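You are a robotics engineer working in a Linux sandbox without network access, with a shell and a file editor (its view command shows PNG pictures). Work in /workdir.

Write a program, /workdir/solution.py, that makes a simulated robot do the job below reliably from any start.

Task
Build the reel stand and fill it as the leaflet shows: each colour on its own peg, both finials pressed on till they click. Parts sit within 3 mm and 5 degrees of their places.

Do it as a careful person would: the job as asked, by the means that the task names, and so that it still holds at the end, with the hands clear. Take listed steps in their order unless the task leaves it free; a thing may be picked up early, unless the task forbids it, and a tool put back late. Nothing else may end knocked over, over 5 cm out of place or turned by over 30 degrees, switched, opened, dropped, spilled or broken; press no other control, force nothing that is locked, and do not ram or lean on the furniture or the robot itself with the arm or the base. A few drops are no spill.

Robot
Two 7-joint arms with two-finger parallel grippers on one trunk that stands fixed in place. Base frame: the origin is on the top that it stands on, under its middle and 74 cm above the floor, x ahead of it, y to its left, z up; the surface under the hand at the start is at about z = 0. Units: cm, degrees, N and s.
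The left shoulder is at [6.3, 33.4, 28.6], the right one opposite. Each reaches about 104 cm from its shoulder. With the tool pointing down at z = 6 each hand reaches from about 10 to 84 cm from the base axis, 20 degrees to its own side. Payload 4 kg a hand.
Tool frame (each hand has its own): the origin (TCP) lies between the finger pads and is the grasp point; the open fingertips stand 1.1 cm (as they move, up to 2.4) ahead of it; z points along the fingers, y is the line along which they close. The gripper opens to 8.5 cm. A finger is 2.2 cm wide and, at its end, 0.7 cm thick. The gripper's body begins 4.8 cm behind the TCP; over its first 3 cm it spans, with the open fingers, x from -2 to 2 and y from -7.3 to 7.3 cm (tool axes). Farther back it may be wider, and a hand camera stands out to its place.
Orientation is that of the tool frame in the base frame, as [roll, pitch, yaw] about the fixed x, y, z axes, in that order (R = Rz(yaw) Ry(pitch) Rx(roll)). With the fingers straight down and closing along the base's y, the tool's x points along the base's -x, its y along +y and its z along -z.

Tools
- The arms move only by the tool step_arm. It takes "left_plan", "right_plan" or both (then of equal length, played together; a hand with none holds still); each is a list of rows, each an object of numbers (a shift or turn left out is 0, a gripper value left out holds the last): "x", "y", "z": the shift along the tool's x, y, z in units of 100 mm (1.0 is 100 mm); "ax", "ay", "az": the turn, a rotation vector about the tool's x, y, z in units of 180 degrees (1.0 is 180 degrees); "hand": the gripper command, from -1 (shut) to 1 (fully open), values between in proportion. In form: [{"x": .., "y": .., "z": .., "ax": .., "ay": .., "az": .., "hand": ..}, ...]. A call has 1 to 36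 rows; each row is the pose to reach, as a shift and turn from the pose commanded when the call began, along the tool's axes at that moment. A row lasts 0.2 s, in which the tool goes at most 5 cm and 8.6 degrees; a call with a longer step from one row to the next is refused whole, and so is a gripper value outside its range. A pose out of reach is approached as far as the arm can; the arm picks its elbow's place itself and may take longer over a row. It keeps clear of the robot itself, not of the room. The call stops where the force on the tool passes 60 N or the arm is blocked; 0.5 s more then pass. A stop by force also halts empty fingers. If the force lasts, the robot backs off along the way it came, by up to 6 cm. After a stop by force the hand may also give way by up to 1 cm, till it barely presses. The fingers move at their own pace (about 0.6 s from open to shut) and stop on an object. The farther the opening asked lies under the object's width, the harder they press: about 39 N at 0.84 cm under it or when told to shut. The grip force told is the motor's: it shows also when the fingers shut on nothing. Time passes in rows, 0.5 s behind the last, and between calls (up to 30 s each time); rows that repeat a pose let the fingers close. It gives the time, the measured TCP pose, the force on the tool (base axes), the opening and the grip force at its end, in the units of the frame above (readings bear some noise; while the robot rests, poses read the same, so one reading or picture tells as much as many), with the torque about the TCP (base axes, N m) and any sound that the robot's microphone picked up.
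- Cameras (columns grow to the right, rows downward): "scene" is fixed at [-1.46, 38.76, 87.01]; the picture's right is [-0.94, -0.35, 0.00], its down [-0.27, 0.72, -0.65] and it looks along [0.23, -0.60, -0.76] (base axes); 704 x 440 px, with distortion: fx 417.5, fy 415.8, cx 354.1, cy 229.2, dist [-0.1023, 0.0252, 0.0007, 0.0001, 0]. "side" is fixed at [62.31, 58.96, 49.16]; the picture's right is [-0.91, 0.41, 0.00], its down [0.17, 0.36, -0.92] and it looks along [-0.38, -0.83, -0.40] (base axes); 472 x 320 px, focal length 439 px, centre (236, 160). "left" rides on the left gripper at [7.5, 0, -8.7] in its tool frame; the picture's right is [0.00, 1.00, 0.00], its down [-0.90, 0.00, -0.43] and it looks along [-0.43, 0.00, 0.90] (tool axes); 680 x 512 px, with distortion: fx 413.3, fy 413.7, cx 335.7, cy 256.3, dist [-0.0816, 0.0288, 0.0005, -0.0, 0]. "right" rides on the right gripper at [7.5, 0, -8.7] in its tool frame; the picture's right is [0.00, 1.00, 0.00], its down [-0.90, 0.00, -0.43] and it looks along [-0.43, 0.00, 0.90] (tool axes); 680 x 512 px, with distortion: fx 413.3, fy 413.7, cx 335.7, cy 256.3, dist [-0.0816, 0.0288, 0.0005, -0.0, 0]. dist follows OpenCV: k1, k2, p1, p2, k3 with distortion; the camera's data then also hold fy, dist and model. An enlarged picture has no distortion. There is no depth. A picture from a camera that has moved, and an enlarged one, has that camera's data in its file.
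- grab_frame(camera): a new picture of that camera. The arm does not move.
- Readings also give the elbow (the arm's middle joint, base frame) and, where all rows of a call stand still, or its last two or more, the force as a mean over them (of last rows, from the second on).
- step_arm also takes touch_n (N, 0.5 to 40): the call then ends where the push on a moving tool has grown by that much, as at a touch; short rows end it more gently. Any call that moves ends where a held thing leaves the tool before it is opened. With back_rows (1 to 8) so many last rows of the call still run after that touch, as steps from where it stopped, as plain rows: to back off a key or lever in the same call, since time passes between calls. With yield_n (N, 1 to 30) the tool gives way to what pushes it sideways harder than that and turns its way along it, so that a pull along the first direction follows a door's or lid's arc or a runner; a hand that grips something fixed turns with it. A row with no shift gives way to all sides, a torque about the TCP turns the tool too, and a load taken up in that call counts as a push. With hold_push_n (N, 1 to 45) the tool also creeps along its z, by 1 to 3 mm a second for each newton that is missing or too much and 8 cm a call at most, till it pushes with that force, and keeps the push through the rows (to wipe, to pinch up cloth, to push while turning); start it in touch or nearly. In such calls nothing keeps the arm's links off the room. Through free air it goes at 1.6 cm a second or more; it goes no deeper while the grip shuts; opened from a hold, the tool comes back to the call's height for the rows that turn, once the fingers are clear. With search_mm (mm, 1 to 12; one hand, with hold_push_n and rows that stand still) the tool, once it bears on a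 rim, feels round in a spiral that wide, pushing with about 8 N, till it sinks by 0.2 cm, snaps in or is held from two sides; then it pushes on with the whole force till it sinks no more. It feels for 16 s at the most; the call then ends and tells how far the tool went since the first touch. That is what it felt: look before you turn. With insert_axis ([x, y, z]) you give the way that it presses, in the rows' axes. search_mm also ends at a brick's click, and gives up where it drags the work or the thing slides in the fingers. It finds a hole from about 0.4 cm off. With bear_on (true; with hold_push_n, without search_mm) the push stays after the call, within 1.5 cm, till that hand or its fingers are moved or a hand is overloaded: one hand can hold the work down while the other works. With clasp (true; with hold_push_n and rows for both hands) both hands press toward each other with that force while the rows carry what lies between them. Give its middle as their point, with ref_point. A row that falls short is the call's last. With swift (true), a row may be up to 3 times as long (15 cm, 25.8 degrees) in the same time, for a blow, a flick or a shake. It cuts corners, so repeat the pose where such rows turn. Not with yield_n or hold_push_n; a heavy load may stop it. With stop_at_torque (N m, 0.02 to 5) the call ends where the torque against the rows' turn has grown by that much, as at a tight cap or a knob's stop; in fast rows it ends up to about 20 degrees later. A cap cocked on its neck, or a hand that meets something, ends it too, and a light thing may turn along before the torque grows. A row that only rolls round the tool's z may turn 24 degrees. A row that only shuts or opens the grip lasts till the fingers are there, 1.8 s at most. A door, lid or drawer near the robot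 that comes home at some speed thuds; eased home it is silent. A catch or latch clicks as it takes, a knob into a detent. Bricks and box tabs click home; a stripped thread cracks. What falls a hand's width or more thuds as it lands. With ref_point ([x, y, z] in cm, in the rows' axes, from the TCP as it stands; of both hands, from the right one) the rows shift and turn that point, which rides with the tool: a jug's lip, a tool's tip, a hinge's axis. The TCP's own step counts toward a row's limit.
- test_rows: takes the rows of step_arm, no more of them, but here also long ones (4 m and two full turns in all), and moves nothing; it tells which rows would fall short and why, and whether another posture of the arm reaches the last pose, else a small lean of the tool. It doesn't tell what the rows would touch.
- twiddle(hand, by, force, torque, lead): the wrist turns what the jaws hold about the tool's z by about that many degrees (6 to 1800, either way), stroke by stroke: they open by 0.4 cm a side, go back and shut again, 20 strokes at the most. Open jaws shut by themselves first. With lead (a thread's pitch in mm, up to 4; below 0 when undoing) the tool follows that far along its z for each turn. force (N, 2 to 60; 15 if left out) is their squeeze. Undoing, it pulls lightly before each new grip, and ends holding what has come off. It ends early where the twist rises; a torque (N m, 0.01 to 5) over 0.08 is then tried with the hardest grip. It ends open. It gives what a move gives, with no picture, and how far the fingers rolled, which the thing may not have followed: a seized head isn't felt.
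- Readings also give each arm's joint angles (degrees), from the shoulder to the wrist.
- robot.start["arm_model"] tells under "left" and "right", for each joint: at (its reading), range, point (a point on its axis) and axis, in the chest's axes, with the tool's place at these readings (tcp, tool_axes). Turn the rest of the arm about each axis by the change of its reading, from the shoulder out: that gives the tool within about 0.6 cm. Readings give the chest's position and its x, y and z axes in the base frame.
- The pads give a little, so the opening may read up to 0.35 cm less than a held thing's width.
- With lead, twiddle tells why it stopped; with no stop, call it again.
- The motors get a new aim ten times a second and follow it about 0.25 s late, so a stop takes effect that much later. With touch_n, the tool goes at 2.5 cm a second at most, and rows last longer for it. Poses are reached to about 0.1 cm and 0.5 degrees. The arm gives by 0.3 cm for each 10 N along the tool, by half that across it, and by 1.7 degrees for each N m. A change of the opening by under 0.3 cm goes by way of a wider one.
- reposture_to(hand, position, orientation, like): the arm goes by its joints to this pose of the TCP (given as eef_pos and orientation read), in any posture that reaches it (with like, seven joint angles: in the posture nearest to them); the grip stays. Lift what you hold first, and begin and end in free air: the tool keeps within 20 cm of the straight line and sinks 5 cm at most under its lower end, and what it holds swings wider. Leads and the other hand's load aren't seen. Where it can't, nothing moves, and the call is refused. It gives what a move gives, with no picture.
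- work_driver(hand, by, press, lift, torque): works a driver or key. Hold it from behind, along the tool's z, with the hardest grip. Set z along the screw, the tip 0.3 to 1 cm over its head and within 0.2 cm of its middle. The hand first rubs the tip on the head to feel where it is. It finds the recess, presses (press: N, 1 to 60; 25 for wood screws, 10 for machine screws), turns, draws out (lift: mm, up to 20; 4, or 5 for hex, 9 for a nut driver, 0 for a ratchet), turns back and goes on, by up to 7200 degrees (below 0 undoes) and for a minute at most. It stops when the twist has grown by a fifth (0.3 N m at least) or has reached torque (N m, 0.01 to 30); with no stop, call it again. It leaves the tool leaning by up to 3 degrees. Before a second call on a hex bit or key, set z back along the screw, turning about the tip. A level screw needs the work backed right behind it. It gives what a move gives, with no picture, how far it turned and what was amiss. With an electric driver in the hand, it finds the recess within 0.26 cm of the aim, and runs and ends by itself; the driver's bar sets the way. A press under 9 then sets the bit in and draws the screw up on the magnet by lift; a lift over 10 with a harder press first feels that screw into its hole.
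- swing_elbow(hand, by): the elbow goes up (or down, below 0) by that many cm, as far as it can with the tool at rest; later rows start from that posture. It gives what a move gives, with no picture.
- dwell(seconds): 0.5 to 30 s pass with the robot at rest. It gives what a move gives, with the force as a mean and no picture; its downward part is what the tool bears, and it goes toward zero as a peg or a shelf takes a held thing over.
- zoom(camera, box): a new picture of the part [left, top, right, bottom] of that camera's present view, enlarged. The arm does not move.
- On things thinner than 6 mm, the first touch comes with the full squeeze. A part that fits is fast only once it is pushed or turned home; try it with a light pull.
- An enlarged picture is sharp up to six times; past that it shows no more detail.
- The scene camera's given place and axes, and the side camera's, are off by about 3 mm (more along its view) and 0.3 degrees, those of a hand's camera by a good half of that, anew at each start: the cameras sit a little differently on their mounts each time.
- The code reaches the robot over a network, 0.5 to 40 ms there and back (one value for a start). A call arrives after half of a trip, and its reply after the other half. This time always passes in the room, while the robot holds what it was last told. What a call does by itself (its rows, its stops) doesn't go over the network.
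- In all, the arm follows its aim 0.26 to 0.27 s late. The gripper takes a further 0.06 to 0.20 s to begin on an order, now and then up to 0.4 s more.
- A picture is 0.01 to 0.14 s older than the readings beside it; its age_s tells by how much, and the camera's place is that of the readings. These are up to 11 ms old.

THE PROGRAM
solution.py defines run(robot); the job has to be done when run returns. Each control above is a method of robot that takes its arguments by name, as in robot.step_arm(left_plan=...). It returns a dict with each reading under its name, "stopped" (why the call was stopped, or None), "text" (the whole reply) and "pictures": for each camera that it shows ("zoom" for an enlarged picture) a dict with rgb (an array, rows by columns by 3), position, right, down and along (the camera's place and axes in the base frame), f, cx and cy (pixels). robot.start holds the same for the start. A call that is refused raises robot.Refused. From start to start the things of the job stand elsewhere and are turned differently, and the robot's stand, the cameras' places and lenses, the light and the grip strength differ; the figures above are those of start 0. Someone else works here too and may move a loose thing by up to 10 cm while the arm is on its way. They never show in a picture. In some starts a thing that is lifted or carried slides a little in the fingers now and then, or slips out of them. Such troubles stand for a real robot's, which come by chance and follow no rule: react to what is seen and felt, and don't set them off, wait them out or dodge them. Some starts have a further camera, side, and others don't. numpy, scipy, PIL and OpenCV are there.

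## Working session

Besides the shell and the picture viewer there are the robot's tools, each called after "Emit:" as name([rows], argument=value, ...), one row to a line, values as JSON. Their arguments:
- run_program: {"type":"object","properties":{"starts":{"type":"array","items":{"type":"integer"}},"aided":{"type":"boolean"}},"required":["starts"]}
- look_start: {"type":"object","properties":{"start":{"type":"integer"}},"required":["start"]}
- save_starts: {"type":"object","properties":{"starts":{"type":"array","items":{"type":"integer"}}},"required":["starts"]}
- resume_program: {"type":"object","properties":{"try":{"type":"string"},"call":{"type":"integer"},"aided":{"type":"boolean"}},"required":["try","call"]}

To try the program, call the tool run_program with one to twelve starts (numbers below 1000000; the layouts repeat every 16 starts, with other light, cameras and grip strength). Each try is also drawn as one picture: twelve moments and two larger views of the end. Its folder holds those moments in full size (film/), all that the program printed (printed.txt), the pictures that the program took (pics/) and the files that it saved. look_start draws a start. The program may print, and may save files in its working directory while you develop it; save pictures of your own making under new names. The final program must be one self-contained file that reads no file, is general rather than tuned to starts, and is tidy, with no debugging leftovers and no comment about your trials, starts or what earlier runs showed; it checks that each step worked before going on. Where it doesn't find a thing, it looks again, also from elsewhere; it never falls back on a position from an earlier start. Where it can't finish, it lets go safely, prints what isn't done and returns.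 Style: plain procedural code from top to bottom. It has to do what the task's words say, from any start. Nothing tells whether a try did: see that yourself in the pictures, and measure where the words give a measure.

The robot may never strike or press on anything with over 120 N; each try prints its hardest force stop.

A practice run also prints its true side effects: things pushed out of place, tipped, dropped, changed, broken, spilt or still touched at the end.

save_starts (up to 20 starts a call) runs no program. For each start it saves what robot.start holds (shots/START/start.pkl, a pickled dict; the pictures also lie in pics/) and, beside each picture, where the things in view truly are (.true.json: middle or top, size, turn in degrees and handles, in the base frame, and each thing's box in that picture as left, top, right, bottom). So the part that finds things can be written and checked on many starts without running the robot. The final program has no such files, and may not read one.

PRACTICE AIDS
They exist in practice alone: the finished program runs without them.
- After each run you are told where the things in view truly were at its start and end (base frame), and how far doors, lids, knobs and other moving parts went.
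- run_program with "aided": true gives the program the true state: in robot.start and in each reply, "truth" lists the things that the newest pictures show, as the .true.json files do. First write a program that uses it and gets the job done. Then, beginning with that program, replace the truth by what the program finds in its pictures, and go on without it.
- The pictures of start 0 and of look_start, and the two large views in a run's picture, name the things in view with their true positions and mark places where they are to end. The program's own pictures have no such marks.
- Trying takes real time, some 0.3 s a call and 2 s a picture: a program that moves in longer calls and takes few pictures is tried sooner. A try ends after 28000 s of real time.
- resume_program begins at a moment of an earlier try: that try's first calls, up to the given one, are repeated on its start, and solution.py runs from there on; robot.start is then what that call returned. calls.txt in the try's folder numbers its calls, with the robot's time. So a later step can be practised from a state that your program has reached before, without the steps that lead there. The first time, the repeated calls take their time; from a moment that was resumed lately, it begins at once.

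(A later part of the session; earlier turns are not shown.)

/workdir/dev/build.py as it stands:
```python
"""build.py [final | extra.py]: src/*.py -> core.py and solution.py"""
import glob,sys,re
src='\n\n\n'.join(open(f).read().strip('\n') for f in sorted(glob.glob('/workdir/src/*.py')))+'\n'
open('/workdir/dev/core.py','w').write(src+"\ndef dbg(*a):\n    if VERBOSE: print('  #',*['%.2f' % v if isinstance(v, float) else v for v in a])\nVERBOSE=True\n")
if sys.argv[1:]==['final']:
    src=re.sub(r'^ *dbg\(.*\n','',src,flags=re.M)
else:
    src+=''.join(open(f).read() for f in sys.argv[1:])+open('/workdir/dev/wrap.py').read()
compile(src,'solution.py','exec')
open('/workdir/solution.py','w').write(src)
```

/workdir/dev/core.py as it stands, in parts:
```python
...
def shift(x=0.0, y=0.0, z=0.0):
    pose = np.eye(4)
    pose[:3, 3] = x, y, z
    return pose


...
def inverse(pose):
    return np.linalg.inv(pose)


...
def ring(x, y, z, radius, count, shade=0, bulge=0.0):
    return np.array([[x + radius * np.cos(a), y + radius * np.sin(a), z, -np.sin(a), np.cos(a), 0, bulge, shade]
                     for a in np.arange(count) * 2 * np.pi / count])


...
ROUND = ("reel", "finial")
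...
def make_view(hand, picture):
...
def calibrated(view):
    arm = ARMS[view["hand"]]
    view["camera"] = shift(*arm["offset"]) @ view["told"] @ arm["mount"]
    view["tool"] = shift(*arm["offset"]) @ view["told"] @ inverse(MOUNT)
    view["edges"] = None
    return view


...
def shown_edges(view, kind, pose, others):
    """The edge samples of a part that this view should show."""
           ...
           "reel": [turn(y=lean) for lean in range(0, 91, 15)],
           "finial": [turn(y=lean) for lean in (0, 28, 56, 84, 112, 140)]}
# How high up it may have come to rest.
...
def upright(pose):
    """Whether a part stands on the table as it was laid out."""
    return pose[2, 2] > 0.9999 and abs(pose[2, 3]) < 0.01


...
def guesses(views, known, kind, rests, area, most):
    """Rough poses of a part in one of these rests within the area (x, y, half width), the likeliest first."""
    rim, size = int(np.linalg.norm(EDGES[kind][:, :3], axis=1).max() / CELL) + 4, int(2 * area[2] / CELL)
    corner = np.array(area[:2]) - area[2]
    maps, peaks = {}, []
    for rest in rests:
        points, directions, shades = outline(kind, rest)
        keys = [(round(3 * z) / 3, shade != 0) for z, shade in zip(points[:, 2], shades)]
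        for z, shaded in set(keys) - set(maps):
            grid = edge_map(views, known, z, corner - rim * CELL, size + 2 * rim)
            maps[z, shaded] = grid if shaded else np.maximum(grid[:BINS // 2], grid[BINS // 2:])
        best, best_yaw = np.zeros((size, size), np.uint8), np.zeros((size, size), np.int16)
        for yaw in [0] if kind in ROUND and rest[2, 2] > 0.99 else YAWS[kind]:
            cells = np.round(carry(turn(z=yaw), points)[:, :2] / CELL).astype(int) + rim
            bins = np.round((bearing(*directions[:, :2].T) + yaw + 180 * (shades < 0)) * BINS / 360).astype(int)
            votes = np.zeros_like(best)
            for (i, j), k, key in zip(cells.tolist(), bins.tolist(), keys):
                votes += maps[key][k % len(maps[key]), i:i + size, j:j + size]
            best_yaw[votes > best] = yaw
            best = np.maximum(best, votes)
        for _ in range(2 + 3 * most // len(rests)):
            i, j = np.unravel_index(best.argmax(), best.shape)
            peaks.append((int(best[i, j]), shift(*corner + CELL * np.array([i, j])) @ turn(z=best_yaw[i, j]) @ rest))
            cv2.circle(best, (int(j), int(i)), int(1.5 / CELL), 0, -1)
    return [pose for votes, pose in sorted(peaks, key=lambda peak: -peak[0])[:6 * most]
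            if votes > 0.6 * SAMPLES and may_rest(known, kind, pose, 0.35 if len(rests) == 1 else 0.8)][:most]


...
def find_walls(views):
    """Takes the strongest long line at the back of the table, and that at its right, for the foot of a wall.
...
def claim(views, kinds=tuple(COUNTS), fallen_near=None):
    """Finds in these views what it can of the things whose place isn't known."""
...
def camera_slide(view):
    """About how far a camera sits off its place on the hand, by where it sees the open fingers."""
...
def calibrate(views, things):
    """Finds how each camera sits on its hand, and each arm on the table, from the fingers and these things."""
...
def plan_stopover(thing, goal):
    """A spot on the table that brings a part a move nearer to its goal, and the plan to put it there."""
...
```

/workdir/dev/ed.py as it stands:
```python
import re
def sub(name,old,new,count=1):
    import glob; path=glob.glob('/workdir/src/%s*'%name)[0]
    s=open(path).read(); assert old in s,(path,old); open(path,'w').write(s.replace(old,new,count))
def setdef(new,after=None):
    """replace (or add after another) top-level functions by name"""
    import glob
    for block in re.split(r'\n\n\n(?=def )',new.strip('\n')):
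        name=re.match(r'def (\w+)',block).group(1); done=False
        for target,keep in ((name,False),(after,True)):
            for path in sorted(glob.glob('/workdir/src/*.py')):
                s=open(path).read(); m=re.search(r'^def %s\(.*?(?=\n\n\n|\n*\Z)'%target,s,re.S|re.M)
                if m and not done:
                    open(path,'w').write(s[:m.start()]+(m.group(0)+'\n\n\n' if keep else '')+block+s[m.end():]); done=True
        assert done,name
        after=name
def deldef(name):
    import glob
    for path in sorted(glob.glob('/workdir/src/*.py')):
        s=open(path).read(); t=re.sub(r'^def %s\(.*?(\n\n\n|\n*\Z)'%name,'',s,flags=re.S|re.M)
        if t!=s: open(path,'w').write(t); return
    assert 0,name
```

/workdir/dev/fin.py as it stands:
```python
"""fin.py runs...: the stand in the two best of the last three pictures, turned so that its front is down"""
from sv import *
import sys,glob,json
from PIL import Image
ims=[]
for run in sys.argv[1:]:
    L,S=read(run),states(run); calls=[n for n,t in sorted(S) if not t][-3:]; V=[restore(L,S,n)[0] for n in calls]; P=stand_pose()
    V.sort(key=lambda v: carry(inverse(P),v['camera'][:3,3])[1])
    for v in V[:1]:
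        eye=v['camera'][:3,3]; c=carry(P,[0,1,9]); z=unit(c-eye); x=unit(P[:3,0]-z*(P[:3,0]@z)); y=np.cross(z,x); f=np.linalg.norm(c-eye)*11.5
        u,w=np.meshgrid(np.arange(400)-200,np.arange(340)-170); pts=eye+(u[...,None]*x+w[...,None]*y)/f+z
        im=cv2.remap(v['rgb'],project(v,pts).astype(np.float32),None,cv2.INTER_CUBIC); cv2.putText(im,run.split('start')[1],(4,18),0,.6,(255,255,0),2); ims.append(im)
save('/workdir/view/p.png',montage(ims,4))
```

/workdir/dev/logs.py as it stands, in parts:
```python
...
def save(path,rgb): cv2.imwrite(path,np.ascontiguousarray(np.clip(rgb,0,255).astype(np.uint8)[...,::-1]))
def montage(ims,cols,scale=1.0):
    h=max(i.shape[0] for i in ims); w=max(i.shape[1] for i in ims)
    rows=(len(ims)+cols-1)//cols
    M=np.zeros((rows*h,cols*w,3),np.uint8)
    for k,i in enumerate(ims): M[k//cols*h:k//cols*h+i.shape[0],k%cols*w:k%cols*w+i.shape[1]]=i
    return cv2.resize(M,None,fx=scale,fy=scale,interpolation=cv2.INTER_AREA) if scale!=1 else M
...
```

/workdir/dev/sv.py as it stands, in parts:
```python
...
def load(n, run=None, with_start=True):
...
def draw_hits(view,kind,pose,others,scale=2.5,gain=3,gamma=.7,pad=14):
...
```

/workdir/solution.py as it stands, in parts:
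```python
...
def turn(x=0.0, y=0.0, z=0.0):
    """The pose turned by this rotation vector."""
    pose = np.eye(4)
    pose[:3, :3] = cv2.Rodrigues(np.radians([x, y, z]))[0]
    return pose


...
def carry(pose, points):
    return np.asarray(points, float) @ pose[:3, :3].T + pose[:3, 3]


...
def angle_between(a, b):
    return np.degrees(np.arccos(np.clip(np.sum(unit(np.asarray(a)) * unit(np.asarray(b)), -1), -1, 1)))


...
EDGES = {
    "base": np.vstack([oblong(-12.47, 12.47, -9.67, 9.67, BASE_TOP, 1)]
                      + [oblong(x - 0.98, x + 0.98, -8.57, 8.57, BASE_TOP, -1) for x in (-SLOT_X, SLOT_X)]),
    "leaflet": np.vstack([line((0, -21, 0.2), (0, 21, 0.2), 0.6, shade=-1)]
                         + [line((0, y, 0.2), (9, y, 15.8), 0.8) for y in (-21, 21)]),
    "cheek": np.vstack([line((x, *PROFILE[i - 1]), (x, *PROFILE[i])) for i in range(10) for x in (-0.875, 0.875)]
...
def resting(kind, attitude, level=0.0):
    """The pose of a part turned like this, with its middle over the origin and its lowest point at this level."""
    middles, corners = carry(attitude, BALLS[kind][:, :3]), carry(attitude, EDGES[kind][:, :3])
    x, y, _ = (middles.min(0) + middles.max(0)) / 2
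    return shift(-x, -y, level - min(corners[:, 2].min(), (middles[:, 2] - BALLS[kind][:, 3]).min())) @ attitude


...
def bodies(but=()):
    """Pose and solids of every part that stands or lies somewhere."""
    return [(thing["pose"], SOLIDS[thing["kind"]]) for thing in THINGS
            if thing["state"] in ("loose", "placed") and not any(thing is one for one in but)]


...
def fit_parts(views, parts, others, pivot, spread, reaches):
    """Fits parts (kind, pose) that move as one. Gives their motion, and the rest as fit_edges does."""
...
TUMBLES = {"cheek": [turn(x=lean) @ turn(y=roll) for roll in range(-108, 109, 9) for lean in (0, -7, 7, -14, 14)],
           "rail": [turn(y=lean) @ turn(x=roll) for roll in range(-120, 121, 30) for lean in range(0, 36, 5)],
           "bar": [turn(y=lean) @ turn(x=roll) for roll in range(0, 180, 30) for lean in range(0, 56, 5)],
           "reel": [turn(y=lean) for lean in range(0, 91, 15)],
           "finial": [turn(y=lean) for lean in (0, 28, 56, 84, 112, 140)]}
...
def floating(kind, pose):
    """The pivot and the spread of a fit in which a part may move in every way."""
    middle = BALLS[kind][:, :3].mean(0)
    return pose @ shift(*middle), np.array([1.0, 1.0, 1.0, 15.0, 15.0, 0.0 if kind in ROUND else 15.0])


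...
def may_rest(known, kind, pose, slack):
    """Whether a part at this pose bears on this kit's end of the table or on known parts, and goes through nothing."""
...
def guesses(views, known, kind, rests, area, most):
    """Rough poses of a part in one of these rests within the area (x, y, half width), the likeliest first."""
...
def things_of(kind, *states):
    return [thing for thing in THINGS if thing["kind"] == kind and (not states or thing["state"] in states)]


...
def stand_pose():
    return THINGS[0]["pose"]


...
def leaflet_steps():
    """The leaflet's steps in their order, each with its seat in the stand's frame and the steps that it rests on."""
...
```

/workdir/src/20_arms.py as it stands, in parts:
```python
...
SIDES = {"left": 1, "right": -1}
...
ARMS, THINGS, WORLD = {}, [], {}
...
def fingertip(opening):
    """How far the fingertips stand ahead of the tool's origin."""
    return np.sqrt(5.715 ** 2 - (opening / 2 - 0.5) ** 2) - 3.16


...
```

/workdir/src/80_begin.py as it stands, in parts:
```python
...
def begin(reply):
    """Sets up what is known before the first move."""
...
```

View /workdir/view/p.png

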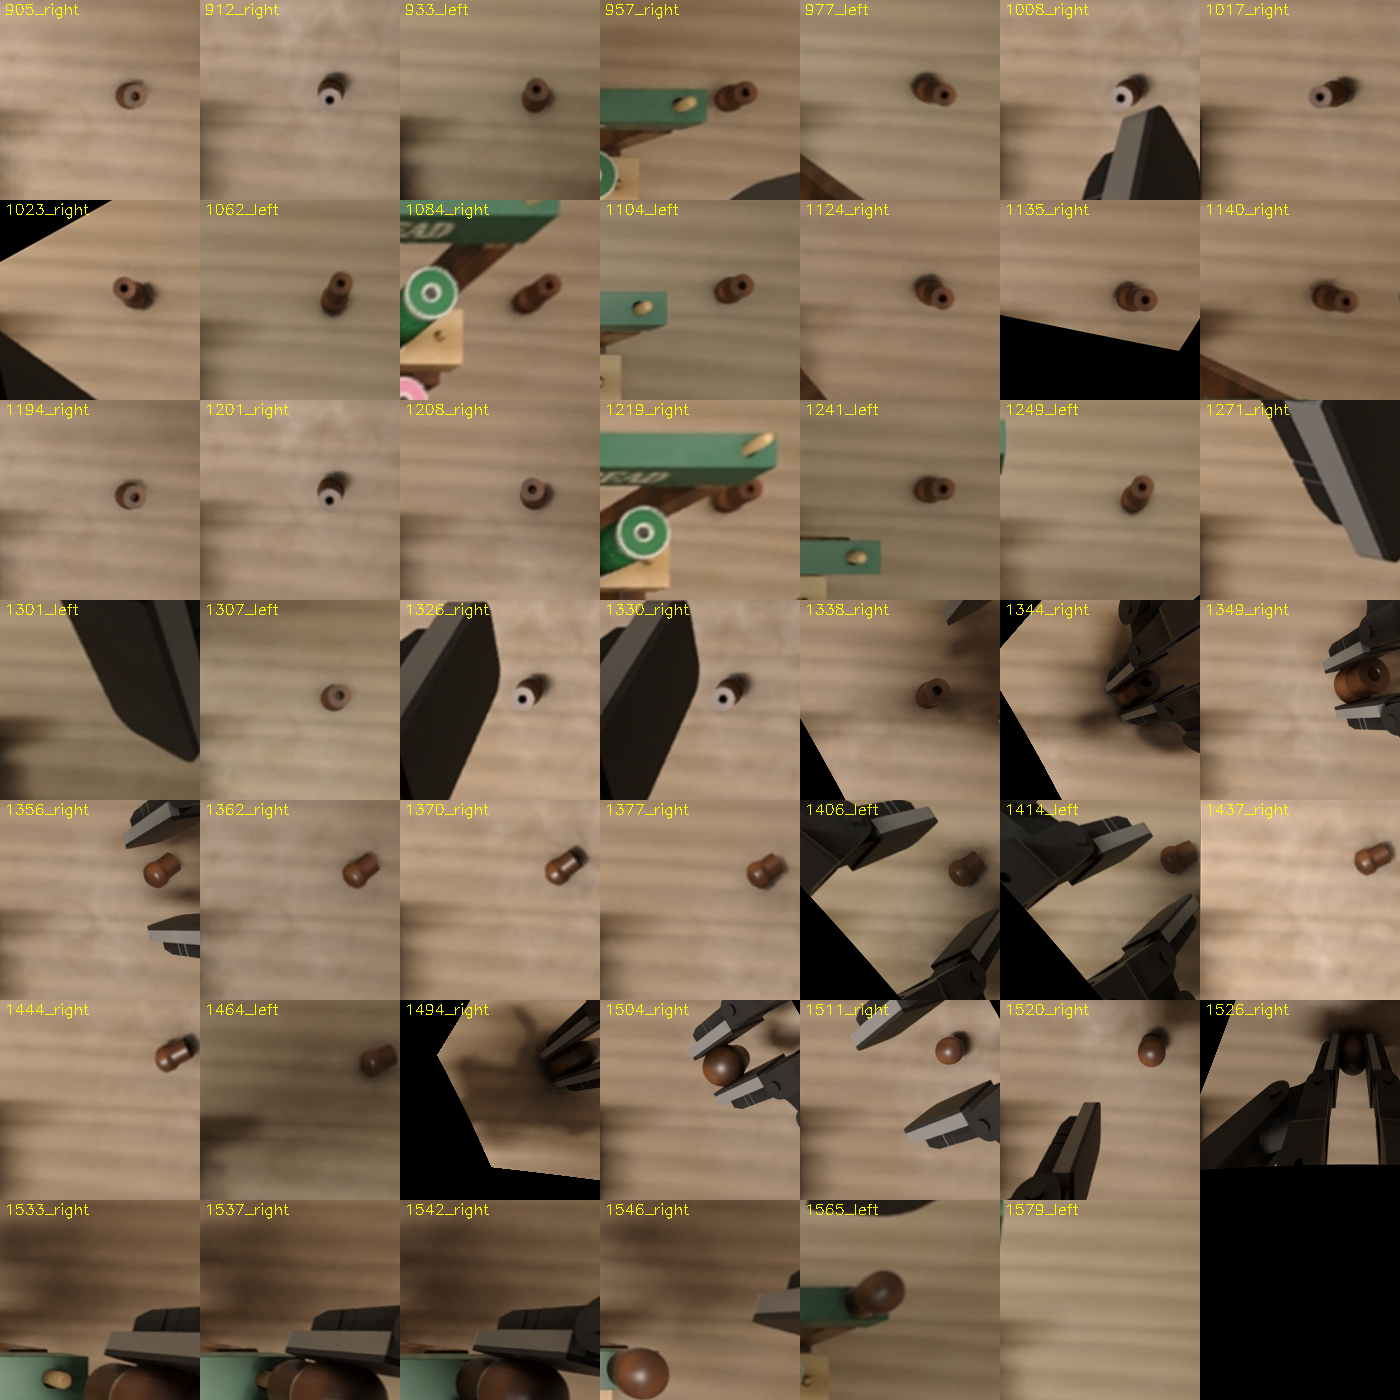

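```bash
cd /workdir/dev; cat > t62.py <<'E'
from fin2 import *
core.VERBOSE=False
run='../runs/020_start31011/pics/'
st=pickle.load(open('../shots/3/start.pkl','rb')); begin(st)
def mk(n):
    d=json.load(open(run+n+'.json')); d['rgb']=np.array(Image.open(run+n+'.png').convert('RGB'))
    v=make_view(n.split('_')[1],d); v['other_arm']=np.zeros((0,4)); return v
F=sorted(glob.glob(run+'*.json'),key=lambda f:int(f.split('/')[-1].split('_')[0]))
N=[f.split('/')[-1][:-5] for f in F]
if __name__=='__main__':
    print(N[:20])
    N=[n for n in N if n.split('_')[1] in SIDES]
    views=[mk(n) for n in N[:12]]; views=[v for v in views if v['camera'][2,3]>38]
    print(len(views))
    for h in SIDES:
        v=[v for v in views if v['hand']==h][0]; ARMS[h]['mount']=shift(*camera_slide(v))
    for v in views: calibrated(v)
    claim(views,['base']); calibrate(views,THINGS[:1]); claim(views,["leaflet", "cheek", "rail"])
    calibrate(views, THINGS[:1] + [thing for thing in THINGS[2:] if thing["state"] == "loose"])
    claim(views); find_walls(views)
    print([(t['kind'],t['state']) for t in THINGS])
    pickle.dump((THINGS,{h:(a['offset'],a['mount']) for h,a in ARMS.items()},WORLD['walls']),open('c31011.pkl','wb'))
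E
time python3 t62.py
```

```text
['000_left', '000_scene', '000_side', '000_right', '031_right', '055_left', '063_left', '070_left', '081_left', '101_right', '108_right', '117_right', '126_right', '141_right', '148_right', '155_right', '160_right', '167_right', '172_right', '181_right']
10
[('base', 'loose'), ('leaflet', 'loose'), ('cheek', 'loose'), ('cheek', 'loose'), ('rail', 'loose'), ('rail', 'loose'), ('rail', 'loose'), ('bar', 'loose'), ('reel', 'loose'), ('reel', 'loose'), ('reel', 'loose'), ('reel', 'loose'), ('reel', 'loose'), ('reel', 'loose'), ('reel', 'loose'), ('reel', 'loose'), ('reel', 'loose'), ('reel', 'loose'), ('reel', 'loose'), ('reel', 'loose'), ('finial', 'loose'), ('finial', 'loose')]
real	0m34.559s
user	0m37.090s
sys	0m0.725s
```

```bash
cd /workdir/dev; cat > t63.py <<'E'
from t62 import *
th,cal,walls=pickle.load(open('c31011.pkl','rb')); THINGS[:]=th; WORLD['walls']=walls
for h in cal: ARMS[h].update(offset=cal[h][0],mount=cal[h][1])
steps=leaflet_steps()
if stand_pose()[0,1]<0: THINGS[0]['pose']=stand_pose()@turn(z=180)
THINGS[0]['state']='placed'
for s in steps[:-2]:
    t=things_of(s['kind'],'loose')[0]; t.update(state='placed',pose=stand_pose()@s['seat'])
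if __name__=='__main__':
  print([t['pose'][:3,3] for t in things_of('finial')])
  for ns in (['905_right','912_right','933_left'],['957_right','977_left','983_left'],['1194_right','1201_right','1208_right'],['1307_left','1326_right','1330_right'],['1362_right','1370_right','1377_right'],['1437_right','1444_right','1464_left']):
    views=[mk(n) for n in ns]; known=bodies()+walls; kind='finial'; near=[42,-24]
    rests=[resting(kind,a,0) for a in TUMBLES[kind]]
    print(ns)
    for pose in guesses(views,known,kind,[np.eye(4)],(*near,40),6)+guesses(views,known,kind,rests,(*near,24),30):
        if np.linalg.norm(pose[:2,3]-[43,-28])>5: continue
        motion,doubt,share,count=fit_parts(views,[(kind,pose)],known,*floating(kind,pose),(0.6,0.3,0.15)); p=motion@pose
        print('  %3.0f -> %3.0f'%(angle_between(pose[:3,2],[0,0,1]),angle_between(p[:3,2],[0,0,1])),carry(p,[0,0,1.8]),p[:3,2],'%.2f %d merit %.2f'%(share,count,share*count/(count+.2*len(EDGES[kind]))),doubt[:3],may_rest(known,kind,p,.35))
E
python3 build.py final; cmp ../solution.py ../runs/020_start31002/solution.py; time python3 t63.py
```

```text
[array([ 16.57, -42.01,   0.  ]), array([ 30.26, -41.55,   0.  ])]
['905_right', '912_right', '933_left']
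    0 ->  10 [ 42.42 -26.55   1.09] [-0.12  0.12  0.98] 0.65 223 merit 0.60 [0.01 0.01 0.03] True
    0 ->  10 [ 42.42 -26.55   1.09] [-0.12  0.12  0.98] 0.65 223 merit 0.60 [0.01 0.01 0.03] True
   84 ->  68 [ 42.36 -26.53   1.1 ] [-0.9   0.21  0.38] 0.58 219 merit 0.54 [0.04 0.01 0.02] True
   28 ->  38 [ 42.45 -26.56   0.96] [-0.32  0.52  0.79] 0.67 225 merit 0.61 [0.02 0.01 0.03] True
  140 -> 146 [ 42.73 -27.06   0.42] [ 0.3  -0.48 -0.83] 0.55 243 merit 0.51 [0.02 0.01 0.03] True
   56 ->  39 [ 42.44 -26.56   0.98] [-0.52  0.35  0.78] 0.61 226 merit 0.56 [0.02 0.01 0.03] True
  112 -> 127 [ 42.38 -26.52   0.9 ] [-0.66  0.45 -0.6 ] 0.54 235 merit 0.50 [0.03 0.01 0.02] True
['957_right', '977_left', '983_left']
    0 ->  14 [ 42.39 -26.8    1.87] [-0.13 -0.2   0.97] 0.58 146 merit 0.51 [0.01 0.05 0.05] True
    0 ->  19 [ 42.41 -26.54   1.14] [-0.11  0.31  0.94] 0.65 154 merit 0.57 [0.01 0.03 0.06] True
   84 ->  78 [ 42.39 -26.49   1.03] [-0.31  0.92  0.22] 0.65 147 merit 0.57 [0.04 0.01 0.04] True
   28 ->  16 [ 42.42 -26.95   1.71] [-0.2  -0.19  0.96] 0.63 145 merit 0.55 [0.05 0.01 0.04] True
  140 -> 143 [ 42.48 -26.5    0.71] [-0.11  0.6  -0.8 ] 0.66 161 merit 0.59 [0.06 0.02 0.02] True
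   56 ->  54 [ 42.45 -26.9    1.88] [ 0.17 -0.79  0.58] 0.63 139 merit 0.55 [0.07 0.02 0.01] True
    0 ->  14 [ 42.39 -26.8    1.87] [-0.13 -0.2   0.97] 0.58 146 merit 0.51 [0.01 0.05 0.05] True
  112 -> 121 [ 42.41 -26.52   0.79] [-0.28  0.8  -0.52] 0.70 129 merit 0.61 [0.07 0.02 0.02] True
    0 ->  19 [ 42.41 -26.54   1.14] [-0.11  0.31  0.94] 0.65 154 merit 0.57 [0.01 0.03 0.06] True
   56 ->  70 [ 42.6  -27.08   0.14] [ 0.19 -0.92  0.35] 0.48 127 merit 0.42 [0.07 0.02 0.03] True
   28 ->  66 [ 42.6  -27.09   0.09] [ 0.36 -0.84  0.41] 0.64 108 merit 0.54 [0.07 0.04 0.02] True
   84 ->  84 [ 42.77 -27.6    0.65] [-0.32  0.94  0.1 ] 0.37 143 merit 0.32 [0.11 0.03 0.06] True
  112 -> 111 [ 43.51 -28.42   1.45] [ 0.51 -0.79 -0.35] 0.40 163 merit 0.35 [0.06 0.03 0.06] True
  112 -> 111 [ 41.4  -28.5    1.38] [-0.46 -0.81 -0.36] 0.41 159 merit 0.36 [0.05 0.03 0.06] True
   84 ->  82 [ 42.05 -27.2    1.14] [0.53 0.84 0.14] 0.44 133 merit 0.38 [0.08 0.03 0.04] True
['1194_right', '1201_right', '1208_right']
    0 ->   4 [ 42.52 -26.55   1.17] [-0.01  0.07  1.  ] 0.61 221 merit 0.56 [0.01 0.01 0.04] True
    0 ->   4 [ 42.52 -26.55   1.17] [-0.01  0.07  1.  ] 0.61 221 merit 0.56 [0.01 0.01 0.04] True
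   28 ->  37 [ 42.46 -26.56   0.97] [-0.3   0.53  0.79] 0.62 230 merit 0.57 [0.02 0.01 0.03] True
   84 ->  88 [ 43.   -26.99   0.78] [ 0.93 -0.36  0.03] 0.41 222 merit 0.38 [0.05 0.01 0.01] True
   56 ->  37 [ 42.46 -26.57   0.96] [-0.32  0.51  0.8 ] 0.64 230 merit 0.59 [0.02 0.01 0.03] True
  140 -> 148 [ 42.76 -27.08   0.24] [ 0.38 -0.38 -0.84] 0.58 243 merit 0.54 [0.02 0.01 0.03] True
  112 -> 106 [ 42.36 -26.49   0.81] [-0.65  0.71 -0.28] 0.55 235 merit 0.51 [0.04 0.01 0.01] True
  140 -> 141 [ 41.14 -26.54   0.95] [-0.62 -0.01 -0.78] 0.34 246 merit 0.32 [0.03 0.02 0.03] True
['1307_left', '1326_right', '1330_right']
    0 ->   8 [ 42.44 -26.54   0.9 ] [-0.1   0.09  0.99] 0.66 230 merit 0.61 [0.01 0.01 0.03] True
    0 ->   8 [ 42.44 -26.54   0.9 ] [-0.1   0.09  0.99] 0.66 230 merit 0.61 [0.01 0.01 0.03] True
   28 ->  20 [ 42.44 -26.55   0.91] [-0.16  0.3   0.94] 0.76 216 merit 0.70 [0.02 0.01 0.03] True
   84 ->  58 [ 42.71 -26.99   0.3 ] [ 0.64 -0.55  0.53] 0.64 228 merit 0.59 [0.03 0.01 0.03] True
   56 ->   5 [ 42.44 -26.54   0.93] [-0.03  0.08  1.  ] 0.72 203 merit 0.65 [0.02 0.01 0.03] True
  140 -> 155 [ 42.66 -26.99  -0.16] [ 0.27 -0.33 -0.9 ] 0.74 234 merit 0.68 [0.02 0.01 0.03] True
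  112 ->  98 [ 42.6  -26.68   1.32] [ 0.72 -0.68 -0.15] 0.59 217 merit 0.54 [0.03 0.01 0.01] True
  140 -> 146 [ 41.63 -25.65   0.81] [-0.36  0.43 -0.83] 0.50 238 merit 0.46 [0.02 0.02 0.03] True
   84 -> 101 [ 42.02 -26.13   1.8 ] [ 0.25 -0.95 -0.18] 0.38 206 merit 0.34 [0.04 0.02 0.01] True
   56 ->  73 [ 43.16 -27.39   1.05] [-0.57  0.77  0.29] 0.33 201 merit 0.30 [0.08 0.02 0.02] True
  112 -> 104 [ 41.3  -24.66   0.63] [-0.38  0.89 -0.24] 0.35 214 merit 0.32 [0.05 0.02 0.03] True
  112 -> 101 [ 43.07 -27.26   1.55] [-0.91  0.36 -0.19] 0.40 230 merit 0.36 [0.04 0.01 0.02] True
   28 ->  21 [ 41.99 -24.81   1.83] [-0.04  0.35  0.93] 0.28 183 merit 0.25 [0.02 0.02 0.05] True
   56 ->  66 [ 42.17 -24.78   2.4 ] [-0.19  0.89  0.41] 0.30 157 merit 0.26 [0.07 0.03 0.04] False
['1362_right', '1370_right', '1377_right']
    0 ->   3 [ 44.17 -28.74   1.11] [-0.02  0.05  1.  ] 0.71 217 merit 0.65 [0.01 0.01 0.03] True
    0 ->   7 [ 44.9  -29.74   0.41] [-0.02  0.12  0.99] 0.60 217 merit 0.55 [0.01 0.02 0.04] False
   84 ->  83 [ 44.1  -28.65   1.1 ] [-0.6   0.79  0.12] 0.87 214 merit 0.80 [0.03 0.01 0.01] True
  112 ->  83 [ 44.1  -28.65   1.1 ] [-0.6   0.79  0.13] 0.87 206 merit 0.79 [0.03 0.01 0.01] True
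   56 ->  71 [ 44.12 -28.67   1.14] [-0.56  0.76  0.32] 0.89 201 merit 0.81 [0.03 0.01 0.01] True
  140 -> 139 [ 44.14 -28.71   1.02] [-0.49  0.44 -0.75] 0.68 241 merit 0.63 [0.02 0.01 0.02] True
    0 ->   3 [ 44.17 -28.74   1.11] [-0.02  0.05  1.  ] 0.71 217 merit 0.65 [0.01 0.01 0.03] True
   28 ->  17 [ 44.17 -28.73   1.07] [0.22 0.19 0.96] 0.64 230 merit 0.59 [0.01 0.01 0.03] True
    0 ->   7 [ 44.9  -29.74   0.41] [-0.02  0.12  0.99] 0.60 217 merit 0.55 [0.01 0.02 0.04] False
   28 ->   9 [ 45.02 -29.69   1.9 ] [0.01 0.15 0.99] 0.45 220 merit 0.42 [0.02 0.01 0.04] True
   84 -> 100 [ 44.8  -29.79   0.73] [-0.7   0.69 -0.17] 0.43 226 merit 0.39 [0.04 0.01 0.02] True
   56 ->  69 [ 44.81 -29.76   0.76] [-0.6   0.72  0.36] 0.42 204 merit 0.38 [0.04 0.02 0.02] True
  140 -> 147 [ 44.9  -29.88   0.9 ] [-0.41  0.37 -0.84] 0.49 238 merit 0.45 [0.02 0.01 0.04] True
  112 -> 142 [ 43.71 -28.1    1.13] [ 0.52 -0.33 -0.78] 0.26 241 merit 0.24 [0.04 0.02 0.04] True
  112 -> 127 [ 44.22 -30.6   -0.21] [-0.52 -0.6  -0.61] 0.40 239 merit 0.37 [0.04 0.01 0.03] True
  112 ->  94 [ 46.63 -27.43   0.16] [ 0.87  0.5  -0.07] 0.28 219 merit 0.26 [0.06 0.04 0.01] True
   56 ->  75 [ 43.42 -30.64   2.54] [-0.78 -0.57  0.26] 0.32 207 merit 0.29 [0.05 0.02 0.04] False
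  140 -> 140 [ 46.28 -28.86   0.82] [ 0.6   0.25 -0.76] 0.30 244 merit 0.28 [0.05 0.02 0.04] True
   56 ->  52 [ 46.07 -28.51   2.21] [0.72 0.32 0.62] 0.23 218 merit 0.21 [0.05 0.02 0.04] True
   28 ->  41 [ 43.49 -30.57   2.4 ] [-0.5  -0.44  0.75] 0.29 223 merit 0.27 [0.03 0.02 0.04] False
['1437_right', '1444_right', '1464_left']
    0 ->  12 [ 45.2  -29.64   1.07] [-0.16  0.13  0.98] 0.70 219 merit 0.64 [0.01 0.01 0.03] True
    0 ->  10 [ 45.83 -30.66   1.58] [0.02 0.16 0.99] 0.58 221 merit 0.53 [0.01 0.01 0.03] True
   84 ->  84 [ 45.14 -29.54   1.06] [-0.45  0.89  0.11] 0.95 212 merit 0.87 [0.02 0.01 0.01] True
  112 ->  84 [ 45.15 -29.54   1.04] [-0.45  0.89  0.11] 0.94 214 merit 0.86 [0.02 0.01 0.01] True
  140 -> 144 [ 45.19 -29.62   0.96] [-0.14  0.57 -0.81] 0.65 242 merit 0.60 [0.02 0.01 0.02] True
    0 ->  12 [ 45.2  -29.64   1.07] [-0.16  0.13  0.98] 0.70 219 merit 0.64 [0.01 0.01 0.03] True
   56 ->  83 [ 45.14 -29.55   1.09] [-0.44  0.89  0.12] 0.92 219 merit 0.84 [0.02 0.01 0.01] True
   28 ->  27 [ 45.58 -30.13   2.24] [-0.14  0.43  0.89] 0.54 221 merit 0.50 [0.02 0.01 0.03] True
    0 ->  10 [ 45.83 -30.66   1.58] [0.02 0.16 0.99] 0.58 221 merit 0.53 [0.01 0.01 0.03] True
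  140 -> 168 [ 45.75 -30.76   0.06] [ 0.15 -0.15 -0.98] 0.61 252 merit 0.56 [0.01 0.01 0.03] True
  112 -> 106 [ 47.15 -29.75   0.85] [ 0.86  0.43 -0.27] 0.37 237 merit 0.34 [0.05 0.02 0.02] True
  112 -> 109 [ 44.2  -28.1    1.18] [-0.54  0.78 -0.33] 0.28 233 merit 0.26 [0.04 0.03 0.02] True
   84 ->  83 [ 44.89 -28.87   1.2 ] [ 0.1  -0.99  0.12] 0.22 209 merit 0.20 [0.07 0.03 0.02] True
  140 -> 125 [ 47.29 -29.83   1.44] [ 0.72  0.38 -0.58] 0.28 246 merit 0.26 [0.03 0.02 0.03] True
   28 ->  16 [ 44.82 -29.4    2.31] [-0.27 -0.03  0.96] 0.38 218 merit 0.35 [0.01 0.01 0.04] True
   56 ->  33 [ 44.37 -28.29   1.95] [-0.28  0.47  0.84] 0.28 224 merit 0.26 [0.03 0.02 0.04] True
   28 ->  43 [ 47.34 -29.96   1.59] [ 0.69 -0.05  0.73] 0.26 220 merit 0.24 [0.04 0.02 0.04] True
   56 ->  77 [ 47.21 -29.77   0.95] [0.9  0.38 0.23] 0.30 197 merit 0.27 [0.05 0.02 0.02] True
  112 -> 116 [ 43.42 -30.8    0.99] [-0.87 -0.23 -0.44] 0.24 240 merit 0.22 [0.05 0.03 0.03] True
real	0m9.810s
user	0m11.229s
sys	0m0.402s
```

```bash
cd /workdir/dev; cat > t64.py <<'E'
from t63 import *
kind='finial'; E0=EDGES[kind].copy()
for hole in (None,0.3,0.34):
  EDGES[kind]=E0 if hole is None else np.vstack([E0,ring(0,0,0,hole,12,1)])
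  TUMBLES[kind]=[turn(y=l) for l in (0,28,56,84,108,132,156,180)]
  print('HOLE',hole); ims=[]
  for ns in (['905_right','912_right','933_left'],['957_right','977_left','983_left'],['1008_right','1017_right','1023_right'],['1062_left','1084_right','1104_left'],['1194_right','1201_right','1208_right'],['1307_left','1326_right','1330_right'],['1362_right','1370_right','1377_right'],['1437_right','1444_right','1464_left']):
    views=[mk(n) for n in ns]; known=bodies()+walls; near=[42,-24]
    rests=[resting(kind,a,0) for a in TUMBLES[kind]]
    print(ns); out=[]
    for pose in guesses(views,known,kind,[np.eye(4)],(*near,40),6)+guesses(views,known,kind,rests,(*near,24),30):
        if np.linalg.norm(pose[:2,3]-[43,-28])>5: continue
        motion,doubt,share,count=fit_parts(views,[(kind,pose)],known,*floating(kind,pose),(0.6,0.3,0.15)); p=motion@pose; m=share*count/(count+.2*len(EDGES[kind]))
        out.append((m,'  %3.0f -> %3.0f %s %s %.2f %d merit %.2f %s'%(angle_between(pose[:3,2],[0,0,1]),angle_between(p[:3,2],[0,0,1]),carry(p,[0,0,1.8]),p[:3,2],share,count,m,may_rest(known,kind,p,.35)),p))
    out.sort(key=lambda o:-o[0])
    for o in out[:3]: print(o[1])
    for v in views:
        if len(shown_edges(v,kind,out[0][2],known))>20: ims.append(cv2.resize(draw_hits(v,kind,out[0][2],known,6,1,pad=6),(220,220)))
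  if hole==0.3: save('/workdir/view/p.png',montage(ims,6))
E
time python3 t64.py
```

```text
HOLE None
['905_right', '912_right', '933_left']
  180 -> 180 [ 42.43 -26.55   1.04] [ 0.   -0.01 -1.  ] 0.85 242 merit 0.79 True
   28 ->  38 [ 42.45 -26.56   0.96] [-0.32  0.52  0.79] 0.67 225 merit 0.61 True
    0 ->  10 [ 42.42 -26.55   1.09] [-0.12  0.12  0.98] 0.65 223 merit 0.60 True
['957_right', '977_left', '983_left']
  180 -> 180 [ 42.41 -26.59   0.93] [ 0.01 -0.   -1.  ] 0.85 160 merit 0.76 True
  156 -> 179 [ 42.41 -26.58   0.93] [ 0.01  0.   -1.  ] 0.85 159 merit 0.76 True
  108 -> 121 [ 42.41 -26.52   0.78] [-0.28  0.81 -0.52] 0.70 129 merit 0.61 True
['1008_right', '1017_right', '1023_right']
  180 -> 179 [ 42.44 -26.53   0.9 ] [-0.01  0.01 -1.  ] 0.87 219 merit 0.79 True
    0 ->  22 [ 42.67 -26.89   0.29] [-0.04 -0.37  0.93] 0.71 209 merit 0.65 False
    0 ->  22 [ 42.67 -26.89   0.29] [-0.04 -0.37  0.93] 0.71 209 merit 0.65 False
['1062_left', '1084_right', '1104_left']
  156 -> 179 [ 42.42 -26.53   0.93] [-0.01  0.01 -1.  ] 0.89 245 merit 0.82 True
  180 -> 179 [ 42.43 -26.53   0.92] [-0.01  0.01 -1.  ] 0.89 240 merit 0.82 True
  132 -> 122 [ 42.38 -26.48   0.79] [-0.46  0.72 -0.52] 0.72 220 merit 0.66 True
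['1194_right', '1201_right', '1208_right']
  180 -> 180 [ 42.44 -26.57   0.95] [-0. -0. -1.] 0.83 242 merit 0.77 True
   56 ->  37 [ 42.46 -26.57   0.96] [-0.32  0.51  0.8 ] 0.64 230 merit 0.59 True
   28 ->  37 [ 42.46 -26.56   0.97] [-0.3   0.53  0.79] 0.62 230 merit 0.57 True
['1307_left', '1326_right', '1330_right']
  180 -> 180 [ 42.42 -26.52   0.91] [-0.01  0.   -1.  ] 0.84 245 merit 0.78 True
   28 ->  20 [ 42.44 -26.55   0.91] [-0.16  0.3   0.94] 0.76 216 merit 0.70 True
  132 -> 154 [ 42.67 -27.    -0.15] [ 0.28 -0.33 -0.9 ] 0.71 249 merit 0.66 True
['1362_right', '1370_right', '1377_right']
   56 ->  71 [ 44.12 -28.67   1.14] [-0.56  0.76  0.32] 0.89 201 merit 0.81 True
  108 ->  83 [ 44.1  -28.65   1.11] [-0.6   0.79  0.13] 0.88 214 merit 0.80 True
   84 ->  83 [ 44.1  -28.65   1.1 ] [-0.6   0.79  0.12] 0.87 214 merit 0.80 True
['1437_right', '1444_right', '1464_left']
   84 ->  84 [ 45.14 -29.54   1.06] [-0.45  0.89  0.11] 0.95 212 merit 0.87 True
  108 ->  84 [ 45.14 -29.54   1.05] [-0.45  0.89  0.11] 0.93 212 merit 0.85 True
   56 ->  83 [ 45.14 -29.55   1.09] [-0.44  0.89  0.12] 0.92 219 merit 0.84 True
HOLE 0.3
['905_right', '912_right', '933_left']
  180 -> 180 [ 42.43 -26.55   1.02] [ 0.   -0.01 -1.  ] 0.88 277 merit 0.81 True
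  156 -> 170 [ 42.75 -26.69   0.95] [ 0.16 -0.07 -0.98] 0.67 274 merit 0.62 True
   28 ->  38 [ 42.45 -26.56   0.96] [-0.32  0.52  0.79] 0.67 225 merit 0.61 True
['957_right', '977_left', '983_left']
  156 -> 180 [ 42.41 -26.58   0.93] [ 0.01 -0.   -1.  ] 0.87 183 merit 0.78 True
  180 -> 180 [ 42.41 -26.59   0.93] [ 0.01 -0.   -1.  ] 0.87 183 merit 0.78 True
  108 -> 121 [ 42.41 -26.52   0.78] [-0.28  0.81 -0.52] 0.70 129 merit 0.60 True
['1008_right', '1017_right', '1023_right']
  180 -> 179 [ 42.44 -26.53   0.89] [-0.    0.01 -1.  ] 0.87 257 merit 0.80 True
    0 ->  22 [ 42.67 -26.89   0.29] [-0.04 -0.37  0.93] 0.71 209 merit 0.64 False
    0 ->  22 [ 42.67 -26.89   0.29] [-0.04 -0.37  0.93] 0.71 209 merit 0.64 False
['1062_left', '1084_right', '1104_left']
  180 -> 179 [ 42.42 -26.52   0.94] [-0.01  0.01 -1.  ] 0.90 276 merit 0.83 True
  156 -> 179 [ 42.42 -26.52   0.94] [-0.01  0.01 -1.  ] 0.89 276 merit 0.83 True
  132 -> 122 [ 42.38 -26.48   0.79] [-0.46  0.72 -0.52] 0.72 220 merit 0.66 True
['1194_right', '1201_right', '1208_right']
  180 -> 180 [ 42.44 -26.57   0.94] [-0. -0. -1.] 0.85 278 merit 0.79 True
   56 ->  37 [ 42.46 -26.57   0.96] [-0.32  0.51  0.8 ] 0.64 230 merit 0.58 True
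  156 -> 165 [ 42.83 -26.88   0.86] [ 0.2  -0.16 -0.97] 0.62 270 merit 0.58 True
['1307_left', '1326_right', '1330_right']
  180 -> 180 [ 42.42 -26.52   0.91] [-0.01  0.   -1.  ] 0.86 280 merit 0.79 True
   28 ->  20 [ 42.44 -26.55   0.91] [-0.16  0.3   0.94] 0.76 216 merit 0.69 True
   56 ->   5 [ 42.44 -26.54   0.93] [-0.03  0.08  1.  ] 0.72 203 merit 0.65 True
['1362_right', '1370_right', '1377_right']
   56 ->  71 [ 44.12 -28.67   1.14] [-0.56  0.76  0.32] 0.89 201 merit 0.80 True
  108 ->  83 [ 44.1  -28.65   1.11] [-0.6   0.79  0.13] 0.88 214 merit 0.80 True
   84 ->  83 [ 44.1  -28.65   1.1 ] [-0.6   0.79  0.12] 0.87 214 merit 0.79 True
['1437_right', '1444_right', '1464_left']
   84 ->  84 [ 45.14 -29.54   1.06] [-0.45  0.89  0.11] 0.95 212 merit 0.86 True
  108 ->  84 [ 45.14 -29.54   1.05] [-0.45  0.89  0.11] 0.94 212 merit 0.85 True
   56 ->  83 [ 45.14 -29.55   1.09] [-0.44  0.89  0.12] 0.92 219 merit 0.83 True
HOLE 0.34
['905_right', '912_right', '933_left']
  180 -> 180 [ 42.43 -26.55   1.01] [-0. -0. -1.] 0.87 277 merit 0.80 True
  156 -> 169 [ 42.76 -26.7    0.97] [ 0.17 -0.07 -0.98] 0.67 275 merit 0.62 True
   28 ->  38 [ 42.45 -26.56   0.96] [-0.32  0.52  0.79] 0.67 225 merit 0.61 True
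['957_right', '977_left', '983_left']
  180 -> 180 [ 42.41 -26.58   0.93] [ 0.01 -0.   -1.  ] 0.87 183 merit 0.78 True
  156 -> 180 [ 42.41 -26.58   0.93] [ 0.01  0.   -1.  ] 0.87 183 merit 0.78 True
  108 -> 121 [ 42.41 -26.52   0.78] [-0.28  0.81 -0.52] 0.70 129 merit 0.60 True
['1008_right', '1017_right', '1023_right']
  180 -> 179 [ 42.44 -26.52   0.88] [-0.    0.01 -1.  ] 0.87 257 merit 0.80 True
    0 ->  22 [ 42.67 -26.89   0.29] [-0.04 -0.37  0.93] 0.71 209 merit 0.64 False
    0 ->  22 [ 42.67 -26.89   0.29] [-0.04 -0.37  0.93] 0.71 209 merit 0.64 False
['1062_left', '1084_right', '1104_left']
  180 -> 179 [ 42.42 -26.52   0.94] [-0.01  0.01 -1.  ] 0.90 277 merit 0.83 True
  156 -> 179 [ 42.42 -26.52   0.94] [-0.01  0.01 -1.  ] 0.89 276 merit 0.83 True
  132 -> 122 [ 42.38 -26.48   0.79] [-0.46  0.72 -0.52] 0.72 220 merit 0.66 True
['1194_right', '1201_right', '1208_right']
  180 -> 180 [ 42.44 -26.57   0.94] [-0. -0. -1.] 0.85 278 merit 0.79 True
  156 -> 166 [ 42.81 -26.85   0.9 ] [ 0.2  -0.15 -0.97] 0.64 271 merit 0.59 True
   56 ->  37 [ 42.46 -26.57   0.96] [-0.32  0.51  0.8 ] 0.64 230 merit 0.58 True
['1307_left', '1326_right', '1330_right']
  180 -> 180 [ 42.42 -26.53   0.89] [-0.01  0.   -1.  ] 0.86 280 merit 0.79 True
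   28 ->  20 [ 42.44 -26.55   0.91] [-0.16  0.3   0.94] 0.76 216 merit 0.69 True
   56 ->   5 [ 42.44 -26.54   0.93] [-0.03  0.08  1.  ] 0.72 203 merit 0.65 True
['1362_right', '1370_right', '1377_right']
   56 ->  71 [ 44.12 -28.67   1.14] [-0.56  0.76  0.32] 0.89 201 merit 0.80 True
  108 ->  83 [ 44.1  -28.65   1.11] [-0.6   0.79  0.13] 0.88 214 merit 0.80 True
   84 ->  83 [ 44.1  -28.65   1.1 ] [-0.6   0.79  0.12] 0.87 214 merit 0.79 True
['1437_right', '1444_right', '1464_left']
   84 ->  84 [ 45.14 -29.54   1.06] [-0.45  0.89  0.11] 0.95 212 merit 0.86 True
  108 ->  84 [ 45.14 -29.54   1.05] [-0.45  0.89  0.11] 0.94 212 merit 0.85 True
   56 ->  83 [ 45.14 -29.55   1.09] [-0.44  0.89  0.12] 0.92 219 merit 0.83 True
real	0m41.992s
user	0m47.289s
sys	0m1.457s
```

View /workdir/view/p.png

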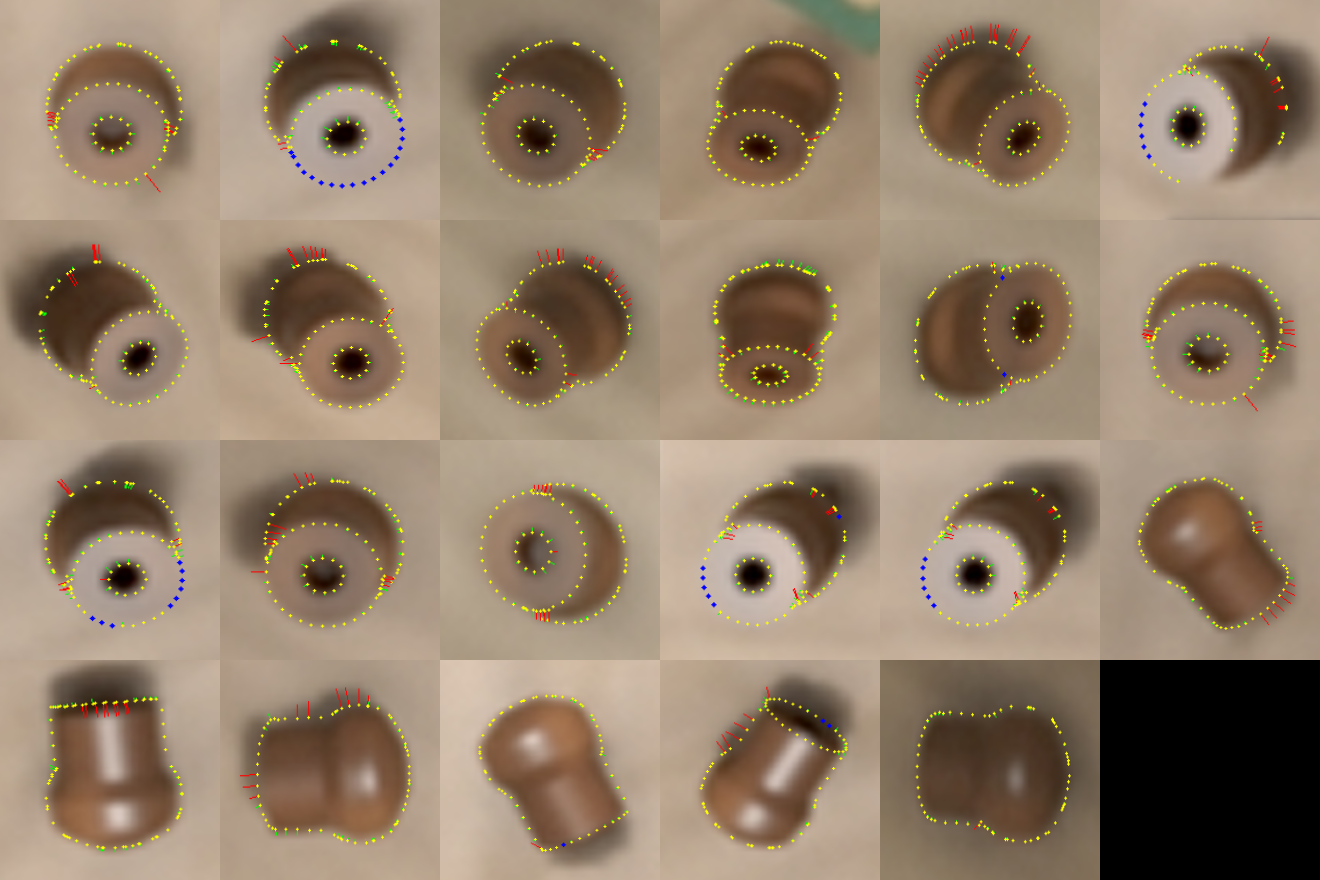

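```bash
cd /workdir/dev; python3 - <<'E'
from ed import *
sub('40','(0, 28, 56, 84, 112, 140)','(0, 28, 56, 84, 108, 132, 156, 180)')
sub('40','kind in ROUND and rest[2, 2] > 0.99 else','kind in ROUND and abs(rest[2, 2]) > 0.99 else')
E
python3 build.py final; cat > t65.py <<'E'
from t63 import *
for t in things_of('finial'): t['state']='lost'
f=things_of('finial')[0]; goal=stand_pose()@steps[-2]['seat']
print(stand_pose()[:3,3])
for x,y in ((42.4,-26.5),(20,-40),(12,-20),(55,-30),(55,-50),(30,15),(15,0),(50,10),(18,-12),(60,-40)):
    pose=shift(x,y,2.72)@turn(y=180); f.update(state='loose',pose=pose,failed=[]); t0=time.time()
    if not may_rest(bodies([f]),'finial',pose,.35): print('no rest'); continue
    out=[]
    for i in range(3):
        if upright(f['pose']): break
        spot,plan=plan_stopover(f,goal)
        if plan is None: out.append('NONE'); break
        T=f['pose']@plan['take_twin']@plan['grasp']; G=spot@plan['give_twin']@plan['grasp']
        out.append('%s m%.1f pitch %.0f/%.0f ball in tool %s tip %.2f -> lean %.0f at %s'%(plan['key'],plan['merit'],angle_between(T[:3,2],[0,0,-1]),angle_between(G[:3,2],[0,0,-1]),carry(inverse(plan['grasp']),[0,0,1.8]),fingertip(2.16),angle_between(spot[:3,2],[0,0,1]),spot[:2,3])); f['pose']=spot
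    print((x,y),'%.0fs'%(time.time()-t0),*out,sep='\n    ')
E
time python3 t65.py
```

```text
[30.41 -2.59  0.  ]
(42.4, -26.5)
    0s
    NONE
(20, -40)
    0s
    NONE
(12, -20)
    0s
    NONE
(55, -30)
    0s
    NONE
(55, -50)
    0s
    NONE
(30, 15)
    0s
    NONE
(15, 0)
    0s
    NONE
(50, 10)
    0s
    NONE
(18, -12)
    0s
    NONE
(60, -40)
    0s
    NONE
real	0m1.043s
user	0m1.181s
sys	0m0.049s
```

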